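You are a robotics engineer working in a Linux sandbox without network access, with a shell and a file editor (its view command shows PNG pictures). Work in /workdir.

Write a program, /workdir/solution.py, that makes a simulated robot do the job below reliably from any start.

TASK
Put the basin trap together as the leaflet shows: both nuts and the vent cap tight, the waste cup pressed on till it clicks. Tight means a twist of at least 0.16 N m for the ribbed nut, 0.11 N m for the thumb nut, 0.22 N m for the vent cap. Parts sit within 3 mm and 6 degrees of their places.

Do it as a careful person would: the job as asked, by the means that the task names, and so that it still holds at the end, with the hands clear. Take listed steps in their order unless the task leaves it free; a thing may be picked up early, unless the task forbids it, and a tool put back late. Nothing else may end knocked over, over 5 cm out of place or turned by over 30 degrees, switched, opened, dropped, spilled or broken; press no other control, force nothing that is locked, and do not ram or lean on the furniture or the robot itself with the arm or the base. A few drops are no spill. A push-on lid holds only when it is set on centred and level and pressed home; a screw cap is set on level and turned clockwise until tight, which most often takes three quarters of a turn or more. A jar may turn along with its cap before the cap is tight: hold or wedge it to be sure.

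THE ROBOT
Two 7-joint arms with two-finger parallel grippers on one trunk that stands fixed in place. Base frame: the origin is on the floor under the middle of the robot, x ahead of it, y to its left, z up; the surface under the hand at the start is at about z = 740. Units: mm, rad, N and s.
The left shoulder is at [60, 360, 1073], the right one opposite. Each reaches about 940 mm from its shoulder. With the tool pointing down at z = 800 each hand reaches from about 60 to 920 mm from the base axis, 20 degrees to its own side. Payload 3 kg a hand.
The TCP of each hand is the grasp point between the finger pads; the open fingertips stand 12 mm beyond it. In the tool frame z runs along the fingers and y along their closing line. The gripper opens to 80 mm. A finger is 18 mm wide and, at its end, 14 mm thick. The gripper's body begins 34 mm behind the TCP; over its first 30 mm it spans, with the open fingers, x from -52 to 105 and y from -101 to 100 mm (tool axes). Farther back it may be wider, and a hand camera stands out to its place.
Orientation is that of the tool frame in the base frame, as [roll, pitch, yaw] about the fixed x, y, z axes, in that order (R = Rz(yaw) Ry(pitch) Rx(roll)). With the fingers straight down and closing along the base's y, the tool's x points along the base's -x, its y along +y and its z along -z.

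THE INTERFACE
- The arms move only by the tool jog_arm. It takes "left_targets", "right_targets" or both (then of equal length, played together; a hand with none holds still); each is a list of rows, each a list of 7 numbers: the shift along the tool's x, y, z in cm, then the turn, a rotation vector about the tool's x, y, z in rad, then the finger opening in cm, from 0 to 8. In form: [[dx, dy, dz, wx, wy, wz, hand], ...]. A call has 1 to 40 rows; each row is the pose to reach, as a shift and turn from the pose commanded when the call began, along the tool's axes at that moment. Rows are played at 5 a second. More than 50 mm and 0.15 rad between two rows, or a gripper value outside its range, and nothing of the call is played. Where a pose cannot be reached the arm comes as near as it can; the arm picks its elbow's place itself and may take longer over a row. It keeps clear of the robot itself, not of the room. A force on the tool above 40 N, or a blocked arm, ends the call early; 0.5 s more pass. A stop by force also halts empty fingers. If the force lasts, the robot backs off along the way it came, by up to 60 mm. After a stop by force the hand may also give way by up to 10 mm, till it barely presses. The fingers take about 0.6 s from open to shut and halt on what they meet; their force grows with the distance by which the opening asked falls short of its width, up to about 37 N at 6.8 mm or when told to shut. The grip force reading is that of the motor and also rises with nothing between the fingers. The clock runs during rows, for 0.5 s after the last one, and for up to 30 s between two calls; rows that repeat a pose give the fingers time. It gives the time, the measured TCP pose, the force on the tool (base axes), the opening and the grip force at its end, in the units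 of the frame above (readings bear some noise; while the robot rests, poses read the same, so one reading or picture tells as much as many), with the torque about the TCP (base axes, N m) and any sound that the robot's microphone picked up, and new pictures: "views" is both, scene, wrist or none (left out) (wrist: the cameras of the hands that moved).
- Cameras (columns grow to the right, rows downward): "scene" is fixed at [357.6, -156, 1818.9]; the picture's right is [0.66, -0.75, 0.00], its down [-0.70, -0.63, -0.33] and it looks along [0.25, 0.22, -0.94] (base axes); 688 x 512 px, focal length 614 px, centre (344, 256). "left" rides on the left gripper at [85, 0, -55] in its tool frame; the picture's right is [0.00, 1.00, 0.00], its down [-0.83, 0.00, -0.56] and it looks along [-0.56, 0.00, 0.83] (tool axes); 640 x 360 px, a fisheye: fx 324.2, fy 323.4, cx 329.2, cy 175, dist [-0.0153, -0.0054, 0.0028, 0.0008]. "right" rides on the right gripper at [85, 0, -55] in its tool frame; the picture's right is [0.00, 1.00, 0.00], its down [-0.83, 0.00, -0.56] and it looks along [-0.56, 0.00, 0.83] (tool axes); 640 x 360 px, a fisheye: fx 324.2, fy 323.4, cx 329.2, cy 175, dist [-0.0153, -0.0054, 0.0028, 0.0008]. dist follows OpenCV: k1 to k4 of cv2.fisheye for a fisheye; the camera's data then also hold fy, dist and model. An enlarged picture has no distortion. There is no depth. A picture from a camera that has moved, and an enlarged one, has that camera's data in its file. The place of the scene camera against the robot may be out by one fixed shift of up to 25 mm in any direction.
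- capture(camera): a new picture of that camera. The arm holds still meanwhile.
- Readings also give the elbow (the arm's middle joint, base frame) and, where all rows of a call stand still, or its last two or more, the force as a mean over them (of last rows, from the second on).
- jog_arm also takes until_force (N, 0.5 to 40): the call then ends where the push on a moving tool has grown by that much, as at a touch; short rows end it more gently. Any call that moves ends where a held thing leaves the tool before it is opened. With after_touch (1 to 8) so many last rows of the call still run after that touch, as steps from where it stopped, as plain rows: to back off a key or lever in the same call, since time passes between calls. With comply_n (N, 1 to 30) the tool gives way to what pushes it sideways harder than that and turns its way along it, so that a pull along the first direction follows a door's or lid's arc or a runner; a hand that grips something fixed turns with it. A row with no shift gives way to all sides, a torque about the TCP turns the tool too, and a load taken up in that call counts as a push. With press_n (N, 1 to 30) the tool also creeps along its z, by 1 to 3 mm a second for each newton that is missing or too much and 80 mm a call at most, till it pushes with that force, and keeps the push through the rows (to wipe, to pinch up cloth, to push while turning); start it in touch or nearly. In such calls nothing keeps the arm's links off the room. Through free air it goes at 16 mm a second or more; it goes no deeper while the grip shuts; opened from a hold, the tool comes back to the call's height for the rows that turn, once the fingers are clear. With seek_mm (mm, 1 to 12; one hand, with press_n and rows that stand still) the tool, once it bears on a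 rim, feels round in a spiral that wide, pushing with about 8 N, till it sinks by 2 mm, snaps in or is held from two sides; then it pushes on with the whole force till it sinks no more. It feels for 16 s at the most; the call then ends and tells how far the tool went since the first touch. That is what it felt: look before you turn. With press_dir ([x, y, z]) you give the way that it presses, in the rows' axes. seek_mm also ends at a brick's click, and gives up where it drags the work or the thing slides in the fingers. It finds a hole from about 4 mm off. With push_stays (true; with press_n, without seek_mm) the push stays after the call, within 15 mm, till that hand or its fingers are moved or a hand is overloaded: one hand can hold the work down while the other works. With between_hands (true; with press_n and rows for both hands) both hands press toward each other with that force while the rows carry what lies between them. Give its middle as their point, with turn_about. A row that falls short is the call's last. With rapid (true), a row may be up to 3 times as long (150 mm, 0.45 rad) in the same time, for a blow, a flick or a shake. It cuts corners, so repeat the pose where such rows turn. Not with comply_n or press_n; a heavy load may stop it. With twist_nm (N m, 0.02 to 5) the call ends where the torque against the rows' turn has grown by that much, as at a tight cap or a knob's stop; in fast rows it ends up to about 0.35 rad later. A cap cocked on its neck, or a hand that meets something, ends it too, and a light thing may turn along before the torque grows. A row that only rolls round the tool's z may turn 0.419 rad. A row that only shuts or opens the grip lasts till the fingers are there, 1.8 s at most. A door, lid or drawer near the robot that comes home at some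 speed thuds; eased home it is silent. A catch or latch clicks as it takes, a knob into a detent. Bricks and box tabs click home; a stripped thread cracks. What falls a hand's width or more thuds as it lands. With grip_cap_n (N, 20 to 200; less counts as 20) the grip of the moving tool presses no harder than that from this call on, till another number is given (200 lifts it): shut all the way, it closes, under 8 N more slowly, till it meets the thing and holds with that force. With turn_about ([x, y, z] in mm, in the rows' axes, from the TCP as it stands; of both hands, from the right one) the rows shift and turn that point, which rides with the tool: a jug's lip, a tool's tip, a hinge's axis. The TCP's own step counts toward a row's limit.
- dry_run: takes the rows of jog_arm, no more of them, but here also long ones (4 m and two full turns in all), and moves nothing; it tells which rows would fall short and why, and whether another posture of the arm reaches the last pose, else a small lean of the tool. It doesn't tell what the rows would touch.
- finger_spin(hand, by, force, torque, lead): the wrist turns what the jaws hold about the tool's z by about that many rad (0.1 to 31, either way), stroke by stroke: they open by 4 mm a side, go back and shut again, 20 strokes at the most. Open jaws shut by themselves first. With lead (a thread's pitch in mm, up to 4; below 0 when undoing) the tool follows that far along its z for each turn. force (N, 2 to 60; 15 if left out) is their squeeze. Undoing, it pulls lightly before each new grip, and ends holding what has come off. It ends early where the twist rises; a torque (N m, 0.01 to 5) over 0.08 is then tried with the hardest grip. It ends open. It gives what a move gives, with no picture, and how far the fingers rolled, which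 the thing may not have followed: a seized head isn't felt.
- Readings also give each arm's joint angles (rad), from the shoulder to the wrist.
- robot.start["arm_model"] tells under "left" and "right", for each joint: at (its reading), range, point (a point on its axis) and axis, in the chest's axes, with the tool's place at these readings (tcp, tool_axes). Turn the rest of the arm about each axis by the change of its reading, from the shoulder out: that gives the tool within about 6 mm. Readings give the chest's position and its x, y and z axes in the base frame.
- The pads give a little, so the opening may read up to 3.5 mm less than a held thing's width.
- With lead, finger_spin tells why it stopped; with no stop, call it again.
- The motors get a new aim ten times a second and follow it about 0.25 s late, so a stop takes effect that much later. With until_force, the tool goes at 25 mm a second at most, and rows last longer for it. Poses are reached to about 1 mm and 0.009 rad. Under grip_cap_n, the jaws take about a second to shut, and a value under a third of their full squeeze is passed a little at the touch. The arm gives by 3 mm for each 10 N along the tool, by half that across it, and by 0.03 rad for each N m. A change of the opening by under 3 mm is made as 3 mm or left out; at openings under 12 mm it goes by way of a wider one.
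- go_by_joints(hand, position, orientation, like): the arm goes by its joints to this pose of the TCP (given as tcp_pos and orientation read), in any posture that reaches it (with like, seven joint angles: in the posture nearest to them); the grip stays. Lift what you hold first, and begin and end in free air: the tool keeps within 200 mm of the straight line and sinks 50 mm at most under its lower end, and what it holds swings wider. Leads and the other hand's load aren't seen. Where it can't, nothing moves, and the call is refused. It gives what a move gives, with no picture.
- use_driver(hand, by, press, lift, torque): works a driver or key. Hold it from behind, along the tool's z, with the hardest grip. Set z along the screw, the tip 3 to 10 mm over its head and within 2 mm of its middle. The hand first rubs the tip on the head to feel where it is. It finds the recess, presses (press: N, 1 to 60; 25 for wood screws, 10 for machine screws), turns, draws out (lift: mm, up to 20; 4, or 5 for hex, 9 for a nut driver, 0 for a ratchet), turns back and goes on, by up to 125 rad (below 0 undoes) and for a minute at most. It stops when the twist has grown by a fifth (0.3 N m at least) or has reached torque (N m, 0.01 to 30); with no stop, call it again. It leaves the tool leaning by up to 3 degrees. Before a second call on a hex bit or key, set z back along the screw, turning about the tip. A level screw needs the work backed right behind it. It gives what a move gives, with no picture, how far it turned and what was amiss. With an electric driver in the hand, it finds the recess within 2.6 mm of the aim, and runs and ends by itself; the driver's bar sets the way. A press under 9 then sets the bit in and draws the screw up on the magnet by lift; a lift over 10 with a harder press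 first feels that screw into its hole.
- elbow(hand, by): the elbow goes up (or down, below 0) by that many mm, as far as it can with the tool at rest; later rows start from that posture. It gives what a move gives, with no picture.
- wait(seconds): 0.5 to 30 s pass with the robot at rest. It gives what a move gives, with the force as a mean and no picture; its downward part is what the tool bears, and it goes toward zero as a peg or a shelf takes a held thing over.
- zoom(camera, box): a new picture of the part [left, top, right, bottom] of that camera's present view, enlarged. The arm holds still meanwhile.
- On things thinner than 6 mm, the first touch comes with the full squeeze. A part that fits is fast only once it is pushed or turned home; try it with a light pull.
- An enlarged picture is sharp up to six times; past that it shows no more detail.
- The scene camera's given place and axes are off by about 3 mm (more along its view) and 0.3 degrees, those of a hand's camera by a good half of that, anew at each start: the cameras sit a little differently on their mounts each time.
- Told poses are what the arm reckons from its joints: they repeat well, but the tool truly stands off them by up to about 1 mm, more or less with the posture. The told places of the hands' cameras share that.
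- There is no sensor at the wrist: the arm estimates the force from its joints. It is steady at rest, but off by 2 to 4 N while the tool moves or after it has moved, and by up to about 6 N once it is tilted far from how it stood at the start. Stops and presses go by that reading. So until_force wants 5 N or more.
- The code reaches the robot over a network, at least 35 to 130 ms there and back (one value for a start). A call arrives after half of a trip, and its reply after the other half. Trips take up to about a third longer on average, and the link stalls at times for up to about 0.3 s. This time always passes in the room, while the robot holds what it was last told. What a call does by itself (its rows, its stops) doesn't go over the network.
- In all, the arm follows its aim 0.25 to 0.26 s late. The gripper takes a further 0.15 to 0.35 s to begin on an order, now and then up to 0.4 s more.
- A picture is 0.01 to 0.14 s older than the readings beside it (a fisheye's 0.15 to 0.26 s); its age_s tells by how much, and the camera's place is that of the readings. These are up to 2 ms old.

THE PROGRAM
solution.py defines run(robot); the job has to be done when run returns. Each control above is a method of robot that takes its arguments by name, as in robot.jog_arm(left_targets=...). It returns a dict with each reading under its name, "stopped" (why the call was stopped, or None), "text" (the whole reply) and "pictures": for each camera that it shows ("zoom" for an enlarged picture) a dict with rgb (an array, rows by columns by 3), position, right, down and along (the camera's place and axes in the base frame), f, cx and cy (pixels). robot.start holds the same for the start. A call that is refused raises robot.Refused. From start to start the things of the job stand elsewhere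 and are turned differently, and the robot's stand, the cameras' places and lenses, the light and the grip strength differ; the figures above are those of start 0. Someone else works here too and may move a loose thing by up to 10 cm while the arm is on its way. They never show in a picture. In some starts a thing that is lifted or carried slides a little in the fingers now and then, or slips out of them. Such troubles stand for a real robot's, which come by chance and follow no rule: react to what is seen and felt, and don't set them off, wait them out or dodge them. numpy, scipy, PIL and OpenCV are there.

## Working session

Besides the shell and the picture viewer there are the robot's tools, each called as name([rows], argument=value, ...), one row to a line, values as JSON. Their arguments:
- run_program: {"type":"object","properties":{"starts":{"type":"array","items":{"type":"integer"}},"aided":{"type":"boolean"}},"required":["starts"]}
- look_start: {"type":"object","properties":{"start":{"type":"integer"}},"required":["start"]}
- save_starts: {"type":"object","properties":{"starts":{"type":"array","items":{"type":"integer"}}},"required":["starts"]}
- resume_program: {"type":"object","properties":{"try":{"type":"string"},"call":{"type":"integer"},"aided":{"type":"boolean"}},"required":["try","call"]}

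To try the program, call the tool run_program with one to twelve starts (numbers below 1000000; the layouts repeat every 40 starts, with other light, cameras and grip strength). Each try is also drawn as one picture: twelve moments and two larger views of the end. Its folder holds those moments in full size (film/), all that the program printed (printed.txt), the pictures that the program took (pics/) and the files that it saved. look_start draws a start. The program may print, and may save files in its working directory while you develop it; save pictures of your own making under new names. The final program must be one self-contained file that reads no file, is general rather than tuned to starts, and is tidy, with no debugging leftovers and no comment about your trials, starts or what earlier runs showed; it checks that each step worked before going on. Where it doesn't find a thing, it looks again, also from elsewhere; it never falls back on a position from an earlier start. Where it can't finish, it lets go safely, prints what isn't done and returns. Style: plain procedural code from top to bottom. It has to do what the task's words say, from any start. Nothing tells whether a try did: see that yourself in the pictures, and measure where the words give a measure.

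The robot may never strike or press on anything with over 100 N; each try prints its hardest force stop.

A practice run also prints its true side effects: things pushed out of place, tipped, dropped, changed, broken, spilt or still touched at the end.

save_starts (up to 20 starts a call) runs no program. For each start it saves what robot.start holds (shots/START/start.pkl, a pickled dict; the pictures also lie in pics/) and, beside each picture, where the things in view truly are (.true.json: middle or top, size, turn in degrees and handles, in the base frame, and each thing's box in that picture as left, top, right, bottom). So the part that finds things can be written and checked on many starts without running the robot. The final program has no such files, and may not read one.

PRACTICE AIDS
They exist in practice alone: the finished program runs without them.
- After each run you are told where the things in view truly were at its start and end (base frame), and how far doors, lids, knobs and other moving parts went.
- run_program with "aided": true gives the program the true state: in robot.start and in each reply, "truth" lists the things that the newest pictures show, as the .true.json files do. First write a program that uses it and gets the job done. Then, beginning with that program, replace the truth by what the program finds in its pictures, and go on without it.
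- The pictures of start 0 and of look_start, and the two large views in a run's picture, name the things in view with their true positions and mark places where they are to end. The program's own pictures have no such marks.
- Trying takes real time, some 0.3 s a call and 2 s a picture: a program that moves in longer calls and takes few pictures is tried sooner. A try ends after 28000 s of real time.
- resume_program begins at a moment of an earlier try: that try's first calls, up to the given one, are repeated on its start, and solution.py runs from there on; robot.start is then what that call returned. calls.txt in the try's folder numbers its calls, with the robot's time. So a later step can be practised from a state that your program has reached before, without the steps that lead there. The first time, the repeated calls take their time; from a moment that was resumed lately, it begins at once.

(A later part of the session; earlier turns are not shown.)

```bash
cd /workdir; ls; ls runs | tail -30; wc -l src/*
```

```text
__pycache__
data
dev
pics
runs
shots
solution.py
src
start0
047_start293
047_start297
048_start179
049_start179
050_start288
050_start291
050_start292
050_start294
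050_start295
050_start296
050_start298
050_start299
050_start320
050_start323
050_start333
050_start363
051_start294
052_start288
053_start400
053_start401
053_start402
053_start404
053_start405
053_start406
053_start407
053_start408
053_start411
053_start413
053_start414
053_start417
  200 src/10_shapes.py
  151 src/20_fit.py
  186 src/30_motion.py
  225 src/40_survey.py
  231 src/50_reach.py
  121 src/60_look.py
   98 src/65_search.py
  413 src/70_take.py
  289 src/80_mount.py
 1914 total
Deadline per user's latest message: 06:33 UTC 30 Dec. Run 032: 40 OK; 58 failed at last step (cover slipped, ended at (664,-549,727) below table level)
Cover landing on edge can SINK into the table slab (centre z 724-738, creeps 1 mm/s) - seen twice (025, 032_58). Thumb on layout 18 rolls only ~1 rad/stroke -> needs >4 finger_spin calls.
dev/x_drop.py = drop-recovery harness (new API): dev/rs.sh TRY CALL < dev/x_drop.py, edit PLAN at top.
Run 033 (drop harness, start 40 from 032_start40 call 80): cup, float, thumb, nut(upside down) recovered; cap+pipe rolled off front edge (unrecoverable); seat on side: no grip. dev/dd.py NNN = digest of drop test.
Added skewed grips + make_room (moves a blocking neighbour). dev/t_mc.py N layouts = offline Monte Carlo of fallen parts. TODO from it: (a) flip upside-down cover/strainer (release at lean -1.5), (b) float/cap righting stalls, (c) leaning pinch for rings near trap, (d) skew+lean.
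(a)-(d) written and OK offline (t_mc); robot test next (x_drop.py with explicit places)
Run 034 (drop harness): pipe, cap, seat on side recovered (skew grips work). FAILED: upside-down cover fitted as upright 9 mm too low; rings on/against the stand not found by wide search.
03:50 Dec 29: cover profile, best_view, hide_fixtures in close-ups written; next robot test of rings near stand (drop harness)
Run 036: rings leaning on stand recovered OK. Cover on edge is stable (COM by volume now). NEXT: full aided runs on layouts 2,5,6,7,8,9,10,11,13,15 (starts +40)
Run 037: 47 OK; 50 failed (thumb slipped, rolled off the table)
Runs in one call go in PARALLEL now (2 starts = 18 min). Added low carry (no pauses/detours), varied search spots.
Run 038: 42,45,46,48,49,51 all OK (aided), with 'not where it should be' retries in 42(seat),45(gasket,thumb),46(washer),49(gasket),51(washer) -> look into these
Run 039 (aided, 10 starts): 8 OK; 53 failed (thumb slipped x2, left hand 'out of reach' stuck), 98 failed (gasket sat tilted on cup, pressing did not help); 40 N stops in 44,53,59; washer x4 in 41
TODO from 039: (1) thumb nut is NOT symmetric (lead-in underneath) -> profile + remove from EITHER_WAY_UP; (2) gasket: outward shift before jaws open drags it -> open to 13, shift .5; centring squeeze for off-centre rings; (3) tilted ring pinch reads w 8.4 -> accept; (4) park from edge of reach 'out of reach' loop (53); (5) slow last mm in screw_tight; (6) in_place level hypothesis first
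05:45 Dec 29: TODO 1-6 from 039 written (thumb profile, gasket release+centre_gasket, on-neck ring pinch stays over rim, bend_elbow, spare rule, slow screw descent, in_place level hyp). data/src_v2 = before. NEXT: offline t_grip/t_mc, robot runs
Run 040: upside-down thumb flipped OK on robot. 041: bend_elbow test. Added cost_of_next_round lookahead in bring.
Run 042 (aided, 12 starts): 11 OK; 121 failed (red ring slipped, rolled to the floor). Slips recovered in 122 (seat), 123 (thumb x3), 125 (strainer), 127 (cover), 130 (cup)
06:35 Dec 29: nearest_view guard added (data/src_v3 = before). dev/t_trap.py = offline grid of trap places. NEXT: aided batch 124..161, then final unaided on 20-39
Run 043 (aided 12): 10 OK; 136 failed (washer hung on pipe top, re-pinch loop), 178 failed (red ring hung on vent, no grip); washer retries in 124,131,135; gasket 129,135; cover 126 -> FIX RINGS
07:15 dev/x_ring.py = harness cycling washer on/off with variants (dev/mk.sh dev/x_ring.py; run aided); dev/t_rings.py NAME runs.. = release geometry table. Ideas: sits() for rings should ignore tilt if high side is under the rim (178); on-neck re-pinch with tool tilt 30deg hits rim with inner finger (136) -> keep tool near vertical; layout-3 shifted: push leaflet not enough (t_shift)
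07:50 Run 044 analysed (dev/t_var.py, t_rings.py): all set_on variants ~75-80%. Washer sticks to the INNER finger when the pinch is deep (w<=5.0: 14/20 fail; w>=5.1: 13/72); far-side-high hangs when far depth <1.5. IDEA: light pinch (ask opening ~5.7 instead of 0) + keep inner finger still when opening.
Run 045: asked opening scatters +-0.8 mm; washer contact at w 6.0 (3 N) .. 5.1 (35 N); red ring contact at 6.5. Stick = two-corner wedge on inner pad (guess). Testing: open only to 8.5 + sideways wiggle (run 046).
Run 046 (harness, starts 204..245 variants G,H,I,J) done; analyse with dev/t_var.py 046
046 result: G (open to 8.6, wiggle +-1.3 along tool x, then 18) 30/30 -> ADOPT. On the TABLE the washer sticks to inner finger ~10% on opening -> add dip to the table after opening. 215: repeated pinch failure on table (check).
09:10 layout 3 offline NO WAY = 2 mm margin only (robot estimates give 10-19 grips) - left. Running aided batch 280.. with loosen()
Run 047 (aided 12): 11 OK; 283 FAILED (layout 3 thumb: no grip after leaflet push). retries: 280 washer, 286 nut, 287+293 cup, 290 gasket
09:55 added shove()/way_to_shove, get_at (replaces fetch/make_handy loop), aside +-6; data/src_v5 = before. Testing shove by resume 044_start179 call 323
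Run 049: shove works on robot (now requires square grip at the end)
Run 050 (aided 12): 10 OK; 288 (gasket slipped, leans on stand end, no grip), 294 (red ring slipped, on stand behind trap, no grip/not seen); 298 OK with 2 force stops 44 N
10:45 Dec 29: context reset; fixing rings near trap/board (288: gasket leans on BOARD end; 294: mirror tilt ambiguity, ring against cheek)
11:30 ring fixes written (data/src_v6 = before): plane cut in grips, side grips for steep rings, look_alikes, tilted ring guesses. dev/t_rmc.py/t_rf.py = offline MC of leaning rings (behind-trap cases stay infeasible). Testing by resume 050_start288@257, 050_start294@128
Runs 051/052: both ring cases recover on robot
```

```bash
cd /workdir; cat src/10_shapes* src/20_fit*
```

```text
"""Puts the basin trap together as the leaflet shows. Units: mm, rad, N."""
from collections import namedtuple

import cv2
import numpy as np
from scipy.optimize import least_squares, linear_sum_assignment
from scipy.spatial.transform import Rotation

UP = np.array([0.0, 0.0, 1.0])
TABLE = 740.0
CHANCE = np.random.default_rng(0)


# ---------------------------------------------------------------- the parts

def ring_profile(inner, outer, height, inner_bevel, outer_bevel):
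    a, b = inner_bevel, outer_bevel
    return [(inner + a, 0), (outer - b, 0), (outer, b), (outer, height - b), (outer - b, height),
            (inner + a, height), (inner, height - a), (inner, a)]


# Every part is round. Its half section is a list of (radius, height over its foot).
# The two necks of the trap body count their heights from their rims.
PROFILE = {
    'pipe': [(13.35, 0), (15, 0), (15.95, 1), (15.95, 56.1), (16, 56.1), (16, 62), (15.95, 62), (15.95, 84),
             (15, 85), (13.35, 85)],
    'washer': ring_profile(16.5, 20.65, 8, 1.0, 0.8),
    'nut': [(22.7, 0), (25.9, 0), (25.9, 23.8), (24.7, 25), (16.75, 25), (16.75, 22.5), (21.4, 22.5), (21.4, 1.3)],
    'ring': ring_profile(18.55, 23.4, 5, 1.3, 1.3),
    'seat': [(0, 0), (10.8, 0), (12, 1.2), (12, 14.3), (15.95, 14.3), (15.95, 22), (14.95, 23), (9.65, 23), (8.45, 21.8),
             (8.45, 3), (0, 3)],
    'float': [(0, 0), (7.1, 0), (8, 0.9), (8, 15), (7.1, 15.9), (6, 15.9), (6, 31.8), (5.15, 32.7), (0, 32.7)],
    'cap': [(19.65, 0), (22.75, 0), (22.75, 39.5), (21.5, 40.8), (0, 40.8), (0, 38), (18.4, 38), (18.4, 1.25)],
    'cup': [(16.5, 0), (20.4, 0), (20.4, 35.8), (28.3, 35.8), (28.3, 39.2), (20.4, 39.2), (20.4, 43.3), (19.4, 44.3),
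            (17.35, 44.3), (17.35, 26), (4.5, 26), (4.5, 42.7), (3, 42.7), (3, 66.5), (2, 67.5), (0, 67.5), (0, 22),
            (16.5, 22)],
    'gasket': ring_profile(20.9, 28.3, 6, 1.0, 0.4),
    'strainer': [(3.6, 0), (28.3, 0), (28.3, 2), (27.3, 3), (8, 3), (8, 11), (3.6, 11)],
    'thumb': [(4.35, 0), (11.85, 0), (12.35, 0.6), (12.35, 11), (11.35, 12), (3.7, 12), (3.35, 11.65), (3.35, 1)],
    'cover': [(15, 0), (16.4, 0), (17.15, 0.8), (17.15, 11.6), (26.9, 11.6), (26.9, 16.25), (18, 18.8), (9, 20.4), (0, 21),
              (0, 11.6), (13.5, 11.6), (13.5, 1.5)],
    'inlet': [(16.4, -40), (20.85, -40), (20.85, -1), (19.85, 0), (17.9, 0), (16.4, -1.5)],
    'vent': [(12.5, -45), (20.85, -45), (20.85, -22), (23.35, -22), (23.35, -18), (17.95, -18), (17.95, -1.2),
             (16.75, 0), (13.7, 0), (12.5, -1.2)],
}
RADIUS = {name: max(r for r, z in section) for name, section in PROFILE.items()}
BORE = {name: min(r for r, z in section) for name, section in PROFILE.items()}
HEIGHT = {name: max(z for r, z in section) for name, section in PROFILE.items()}
RINGS = ('washer', 'ring', 'gasket')
TITLE = {'pipe': 'inlet pipe', 'washer': 'blue washer', 'nut': 'ribbed nut', 'ring': 'red ring', 'seat': 'valve seat',
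         'float': 'valve float', 'cap': 'vent cap', 'cup': 'waste cup', 'gasket': 'black gasket', 'strainer': 'strainer',
         'thumb': 'thumb nut', 'cover': 'drain cover', 'inlet': 'inlet neck', 'vent': 'vent neck'}

# The leaflet's steps in their order. Each gives the part's neck and what it is aimed at, then three heights of its
# foot over the neck's rim: where it is clear of everything, where the hand brings it, and where it ends.
Step = namedtuple('Step', 'neck guide clear set_on home')
STEPS = {
    'pipe': Step('inlet', 'inlet', 0, -30.5, -30.5),
    'washer': Step('inlet', 'pipe', 54.5, 52.5, 0),
    'nut': Step('inlet', 'pipe', 54.5, -4.5, -13.5),
    'ring': Step('vent', 'vent', 0, -1.2, -18),
    'seat': Step('vent', 'vent', 0, -14.3, -14.3),
    'float': Step('vent', 'seat', 8.7, -11.5, -11),
    'cap': Step('vent', 'seat', 22.5, -2.4, -12),
    'cup': Step('inlet', 'pipe', 54.5, 36.4, 35.1),
    'gasket': Step('inlet', 'cup', 102.6, 78, 74.3),
    'strainer': Step('inlet', 'cup', 102.6, 80.4, 80.4),
    'thumb': Step('inlet', 'cup', 102.6, 96.7, 91.8),
    'cover': Step('inlet', 'thumb', 104, 92, 92),
}
# The height of the fingertips over a part's foot and the opening that the jaws then read. Rings are held by their wall.
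GRIP = {'pipe': (62, 31.2), 'washer': (1.6, 5), 'nut': (17, 50.7), 'ring': (1.4, 5.5), 'seat': (15.5, 31.2),
        'float': (22, 10.6), 'cap': (22, 45.5), 'cup': (28, 55.6), 'gasket': (1.4, 7.8), 'strainer': (4, 14.8),
        'thumb': (2.2, 23.6), 'cover': (5, 52.4)}
# A part that has fallen over is gripped where it is widest, so far over its foot.
WAIST = {'pipe': 60, 'nut': 15, 'seat': 18, 'float': 14, 'cap': 22, 'cup': 37.5, 'strainer': 3, 'thumb': 9, 'cover': 13.5}
# The twist to which the threads are turned (N m), well over what counts as tight, and their pitch.
THREADS = {'nut': (0.3, 3), 'cap': (0.36, 3), 'thumb': (0.2, 1)}
# A ring is tipped by so much as it goes on, so that its far side hooks over first.
HOOK = {'washer': 0.11, 'ring': 0.11, 'gasket': 0.0}
# The jaws open so far to let go of a ring.
RELEASE = {'washer': 18, 'ring': 17, 'gasket': 13}
FINGERTIP = 12.3
PALM = 34.0


def steps_before(name):
    return list(STEPS)[:list(STEPS).index(name)]


# ---------------------------------------------------------------- geometry

def unit(v):
    return v / np.maximum(np.linalg.norm(v, axis=-1, keepdims=True), 1e-9)


def turn(vector):
    return Rotation.from_rotvec(vector).as_matrix()


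def angle_between(a, b):
    return float(np.arccos(np.clip(a @ b, -1, 1)))


def swing(a, b):
    """The shortest turn that takes the direction a to b."""
    normal = np.cross(a, b)
    if np.linalg.norm(normal) < 1e-6:
        normal = np.cross(a, [0.6, 0.8, 0.0])
    return turn(unit(normal) * angle_between(a, b))


def circle(radius, height, count):
    a = (np.arange(count) + 0.5) * 2 * np.pi / count
    return np.c_[radius * np.cos(a), radius * np.sin(a), np.full(count, float(height))]


def hull_points(name, foot, axis, above=-99):
    """Points on the rims of a part that stands with its foot and axis as given."""
    local = np.vstack([circle(r, max(z, above), 20) for r, z in PROFILE[name]])
    return foot + local @ swing(UP, axis).T


def skin(name):
    """Circles on a part's surface, about a millimetre apart."""
    section = np.array(PROFILE[name], float)
    return np.array([circle(*(a + (b - a) * s), 20) for a, b in zip(section, np.roll(section, -1, 0))
                     for s in np.arange(0, 1, 1 / np.ceil(np.linalg.norm(b - a)))])


SKIN = {name: skin(name) for name in PROFILE}


def resting_tilts(name):
    """For each degree of tilt, the tilt (rad) at which a part comes to rest when it is let go so on the table."""
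    rims, tilts = SKIN[name][:, 0], np.radians(np.arange(181))
    radii = np.hypot(rims[:, 0], rims[:, 1])
    moments = cv2.moments(np.float32(PROFILE[name]))
    middle = moments['m11'] / moments['m10']
    height = (np.outer(np.sin(tilts), radii) + np.outer(np.cos(tilts), middle - rims[:, 2])).max(1)
    lower = np.array([max(k - 3, 0) + height[max(k - 3, 0):k + 4].argmin() for k in range(181)])
    for _ in range(7):
        lower = lower[lower]
    return tilts[lower]


RESTS = {name: resting_tilts(name) for name in STEPS}


def tilt_of(axis):
    return angle_between(axis, UP)


def upright(axis):
    return tilt_of(axis) < 0.15


def on_its_side(axis):
    return np.hypot(*axis[:2]) > 0.15


def level(axis):
    return abs(axis[2]) > np.cos(0.04)


def leaning(tilt, towards):
    """The axis of a part that is tilted so far in this direction."""
    return np.array([np.sin(tilt) * np.cos(towards), np.sin(tilt) * np.sin(towards), np.cos(tilt)])


def middle_of(name, foot, axis):
    return foot + axis * HEIGHT[name] / 2


def laid(name, place, axis):
    """The foot of a part with this axis that lies on the level of a place, with its middle over it."""
    foot = place - axis * HEIGHT[name] / 2
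    return foot + UP * (place[2] - hull_points(name, foot, axis)[:, 2].min())


def project(picture, points):
    """The pixels at which a picture shows points of the base frame."""
    d = (points - picture['position']) @ np.array([picture['right'], picture['down'], picture['along']]).T
    x, y, z = d[..., 0], d[..., 1], d[..., 2]
    if picture.get('model') == 'fisheye':
        r = np.maximum(np.hypot(x, y), 1e-6)
        t = np.arctan2(r, z)
        scale = t * np.polyval([*picture['dist'][::-1], 1], t * t) / r
    else:
        scale = 1 / np.maximum(z, 1e-3)
    return np.stack([picture['cx'] - 0.5 + picture['f'] * x * scale,
                     picture['cy'] - 0.5 + picture.get('fy', picture['f']) * y * scale], -1)


def paint_hull(mask, picture, points):
    if ((points - picture['position']) @ picture['along']).min() > 1 or picture.get('model') == 'fisheye':
        pixels = np.clip(project(picture, points), -5000, 5000).round().astype(np.int32)
        cv2.fillConvexPoly(mask, cv2.convexHull(pixels), 1)


# ---------------------------------------------------------------- measuring a part by its edges

# A measured pose, the share of the part's outline that lies on edges of the picture, and how much more of all its
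# edges is borne out than not.
Fit = namedtuple('Fit', 'foot axis share support')


def in_sight(points, eye, stack):
    """Which points are seen from eye past a stack of parts, each given by its name and the height of its foot."""
    section = np.zeros((3200, 320), np.uint8)
    for name, height in stack:
        cv2.fillPoly(section, [np.round((np.array(PROFILE[name]) + [0, height + 160]) * 10).astype(np.int32)], 1)
    section = cv2.erode(section, np.ones((3, 3), np.uint8))
    rays = points[:, None] + unit(eye - points)[:, None] * np.geomspace(0.3, 90, 160)[:, None]
    rows = np.clip((rays[..., 2] + 160.05) * 10, 0, 3199).astype(int)
    columns = np.clip((np.hypot(rays[..., 0], rays[..., 1]) + 0.05) * 10, 0, 319).astype(int)
    return ~section[rows, columns].any(1)


def visible_edges(name, eye, above, stack):
    """Points, tangents and weights of the edges seen from eye, in the part's frame. Outlines weigh 1, creases less."""
    section = np.array(PROFILE[name], float)
    points, tangents, weights = [], [], []
    for i, (r, z) in enumerate(section):
        r_next, z_next = section[(i + 1) % len(section)]
        sides = unit(np.array([section[i] - section[i - 1], [r_next - r, z_next - z]]))
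        if r > 1 and sides[0] @ sides[1] < 0.95:
            radial = circle(1, 0, int(24 + 2.5 * r))
            rim = radial * r + UP * z
            facing = [((radial * dz - UP * dr) * (eye - rim)).sum(1) > 0 for dr, dz in sides]
            convex = sides[0, 0] * sides[1, 1] > sides[0, 1] * sides[1, 0]
            keep = facing[0] | facing[1] if convex else facing[0] & facing[1]
            points.append(rim[keep])
            tangents.append(np.cross(UP, radial)[keep])
            weights.append(np.where(facing[0] ^ facing[1], 1.0, 0.4 if convex else 0.15)[keep])
        if r > 1 and r_next == r and z_next - z > 4 and np.hypot(*eye[:2]) > r + 1:
            heights = np.arange(z + 1, z_next - 0.5, 1.5)
            for sign in (-1, 1):
                a = np.arctan2(eye[1], eye[0]) + sign * np.arccos(r / np.hypot(*eye[:2]))
                points.append([r * np.cos(a), r * np.sin(a), 0] + np.outer(heights, UP))
                tangents.append(np.tile(UP, (len(heights), 1)))
                weights.append(np.full(len(heights), 0.15 if name in ('nut', 'cap', 'thumb', 'inlet', 'vent') else 1.0))
    points, tangents, weights = np.vstack(points), np.vstack(tangents), np.concatenate(weights)
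    keep = in_sight(points, eye, [(name, 0), *stack]) & (points[:, 2] >= above)
    return points[keep], tangents[keep], weights[keep]


def edge_maps(rgb):
    """The smoothed picture; for twelve directions, how clearly each pixel lies on an edge across it (0 to 1); the grain."""
    smooth = cv2.GaussianBlur(np.sqrt(rgb.astype(np.float32)) * 16, (0, 0), 1.1)
    gx, gy = cv2.Sobel(smooth, -1, 1, 0) / 8, cv2.Sobel(smooth, -1, 0, 1) / 8
    xx, xy, yy = (cv2.GaussianBlur(m.sum(2), (0, 0), 0.8) for m in (gx * gx, gx * gy, gy * gy))
    grain = float(np.median(np.sqrt(xx + yy)))
    across = [np.sqrt(np.abs(xx * c * c + 2 * xy * c * s + yy * s * s))
              for c, s in ((float(np.cos(a)), float(np.sin(a))) for a in np.arange(12) * np.pi / 12)]
    clear = [np.maximum(across[k] - across[(k + 6) % 12] - 0.6 * grain, 0) for k in range(12)]
    return smooth, [m / (m + 1.0 + grain) for m in clear], grain


def spread_maps(maps, width):
    """The edge maps with their edges widened by so many pixels, and how many times smaller they are made."""
    shrink = max(1, int(width / 1.5))
    size = 2 * int(width * 0.6) + 1
    wide = [cv2.dilate(m, np.ones((size, size), np.uint8))[::shrink, ::shrink] for m in maps]
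    return np.array([np.pad(cv2.GaussianBlur(m, (0, 0), 0.6 * width / shrink), 1) for m in wide]), shrink


def fit_part(picture, name, foot, axis=UP, sideways=6.0, depth=4.0, tilt=0.0, above=-12, stack=()):
    """Lays a part's edges over those of an enlarged picture, searching so far round the given pose."""
    if 'edges' not in picture:
        picture['edges'] = edge_maps(picture['rgb'])
    smooth, maps, grain = picture['edges']
    hidden = np.pad(picture['hidden'][3:-3, 3:-3], 3, constant_values=1)
    limit = np.array(hidden.shape[::-1]) - 1
    frame = swing(UP, axis)
    top = foot + axis * HEIGHT[name]
    sight = swing(UP, unit(top - picture['position']))
    px_per_mm = picture['f'] / ((top - picture['position']) @ picture['along'])
    span = np.array([sideways, sideways, depth, tilt, tilt])
    lever = max(RADIUS[name], 0.5 * (HEIGHT[name] - max(above, 0)))
    per_mm = np.array([1, 1, np.linalg.norm(top - picture['position']) / lever, 1.5 / lever, 1.5 / lever])

    def poses(x):
        return top + x[:, :3] @ sight.T, frame @ turn(np.c_[x[:, 3:], np.zeros(len(x))])

    def pixels(x, points):
        tops, frames = poses(x)
        return project(picture, tops[:, None] + (points - UP * HEIGHT[name]) @ frames.transpose(0, 2, 1))

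    def edges(x):
        tops, frames = poses(x[None])
        eye = (picture['position'] - tops[0]) @ frames[0] + UP * HEIGHT[name]
        points, tangents, weights = visible_edges(name, eye, above, stack)
        at = pixels(x[None], points)[0]
        normals = unit(pixels(x[None], points + 0.1 * tangents)[0] - at)[:, ::-1] * [1, -1]
        u, v = np.clip(at.round(), 0, limit).astype(int).T
        keep = hidden[v, u] == 0
        return points[keep], normals[keep], weights[keep]

    def scores(x, seen, spread):
        (points, normals, weights), (wide, shrink) = seen, spread
        bins = np.round(np.arctan2(normals[:, 1], normals[:, 0]) * 12 / np.pi).astype(int) % 12
        at = np.clip(pixels(x, points) / shrink + 1.5, 0, np.array(wide.shape[:0:-1]) - 1).astype(int)
        return wide[bins, at[..., 1], at[..., 0]] @ weights / max(weights.sum(), 1)

    def snap(x, seen, reach):
        points, normals, weights = seen
        at = pixels(x[None], points)[0]
        steps = np.arange(-reach - 1.5, reach + 1.6, 0.5)
        line = (at[:, None] + normals[:, None] * steps[:, None]).astype(np.float32)
        along = normals[:, None, ::-1].astype(np.float32) * np.float32([1, -1])
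        colours = sum(cv2.remap(smooth, line + k * along, None, cv2.INTER_LINEAR) for k in (-4, -2, 0, 2, 4)) / 5
        slope = np.linalg.norm(colours[:, 4:] - colours[:, :-4], axis=2) / 2
        before, here, after = slope[:, :-2], slope[:, 1:-1], slope[:, 2:]
        peaks = np.where((here >= before) & (here > after), here, 0)
        pick = np.arange(len(at)), (peaks * np.exp(-(steps[3:-3] / reach) ** 2)).argmax(1)
        shift = steps[3:-3][pick[1]] + 0.25 * (after - before)[pick] / np.maximum((2 * here - before - after)[pick], 1e-6)
        clear = np.clip(peaks[pick] / (0.5 + grain) - 0.7, 0, 1)
        return at + normals * np.where(clear > 0, shift, 0)[:, None], clear

    random = np.random.default_rng(0)
    cloud = random.uniform(-1, 1, (2500, 5)) * span * random.choice([0.3, 1, 1], (2500, 5))
    best = np.zeros(5)
    for blur in (1.6, 0.8, 0.4, 0.2, 0.1):
        if blur > 0.4 and (span / per_mm).max() < 3 * blur:
            continue
        spread = spread_maps(maps, max(blur * px_per_mm, 1.0))
        for _ in range(3):
            seen = edges(best)
            if len(seen[0]) < 15:
                return Fit(foot, axis, 0.0, -99.0)
            leaders = cloud[np.argsort(-scores(cloud, seen, spread))[:30]]
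            best = leaders[0]
            noise = random.normal(0, 1, (600, 5)) * np.minimum(blur * per_mm, span / 2)
            noise *= random.choice([0.3, 0.7, 1.5], (600, 1))
            cloud = np.clip(np.vstack([leaders, np.tile(leaders, (20, 1)) + noise]), -1.2 * span, 1.2 * span)
    seen = points, normals, weights = edges(best)
    if len(points) < 15:
        return Fit(foot, axis, 0.0, -99.0)
    for reach in (2.5, 2.0, 1.5):
        found, clear = snap(best, seen, reach)

        def misses(y):
            return np.r_[((pixels((y * span)[None], points)[0] - found) * normals).sum(1) * np.sqrt(weights) * clear, y]

        best = least_squares(misses, best / np.maximum(span, 1e-9), loss='soft_l1', f_scale=0.5).x * span
    tops, frames = poses(best[None])
    axis, clear = frames[0][:, 2], snap(best, seen, 2.0)[1]
    return Fit(tops[0] - axis * HEIGHT[name], axis, np.average(clear, weights=weights ** 3), weights @ (clear - 0.6))
```

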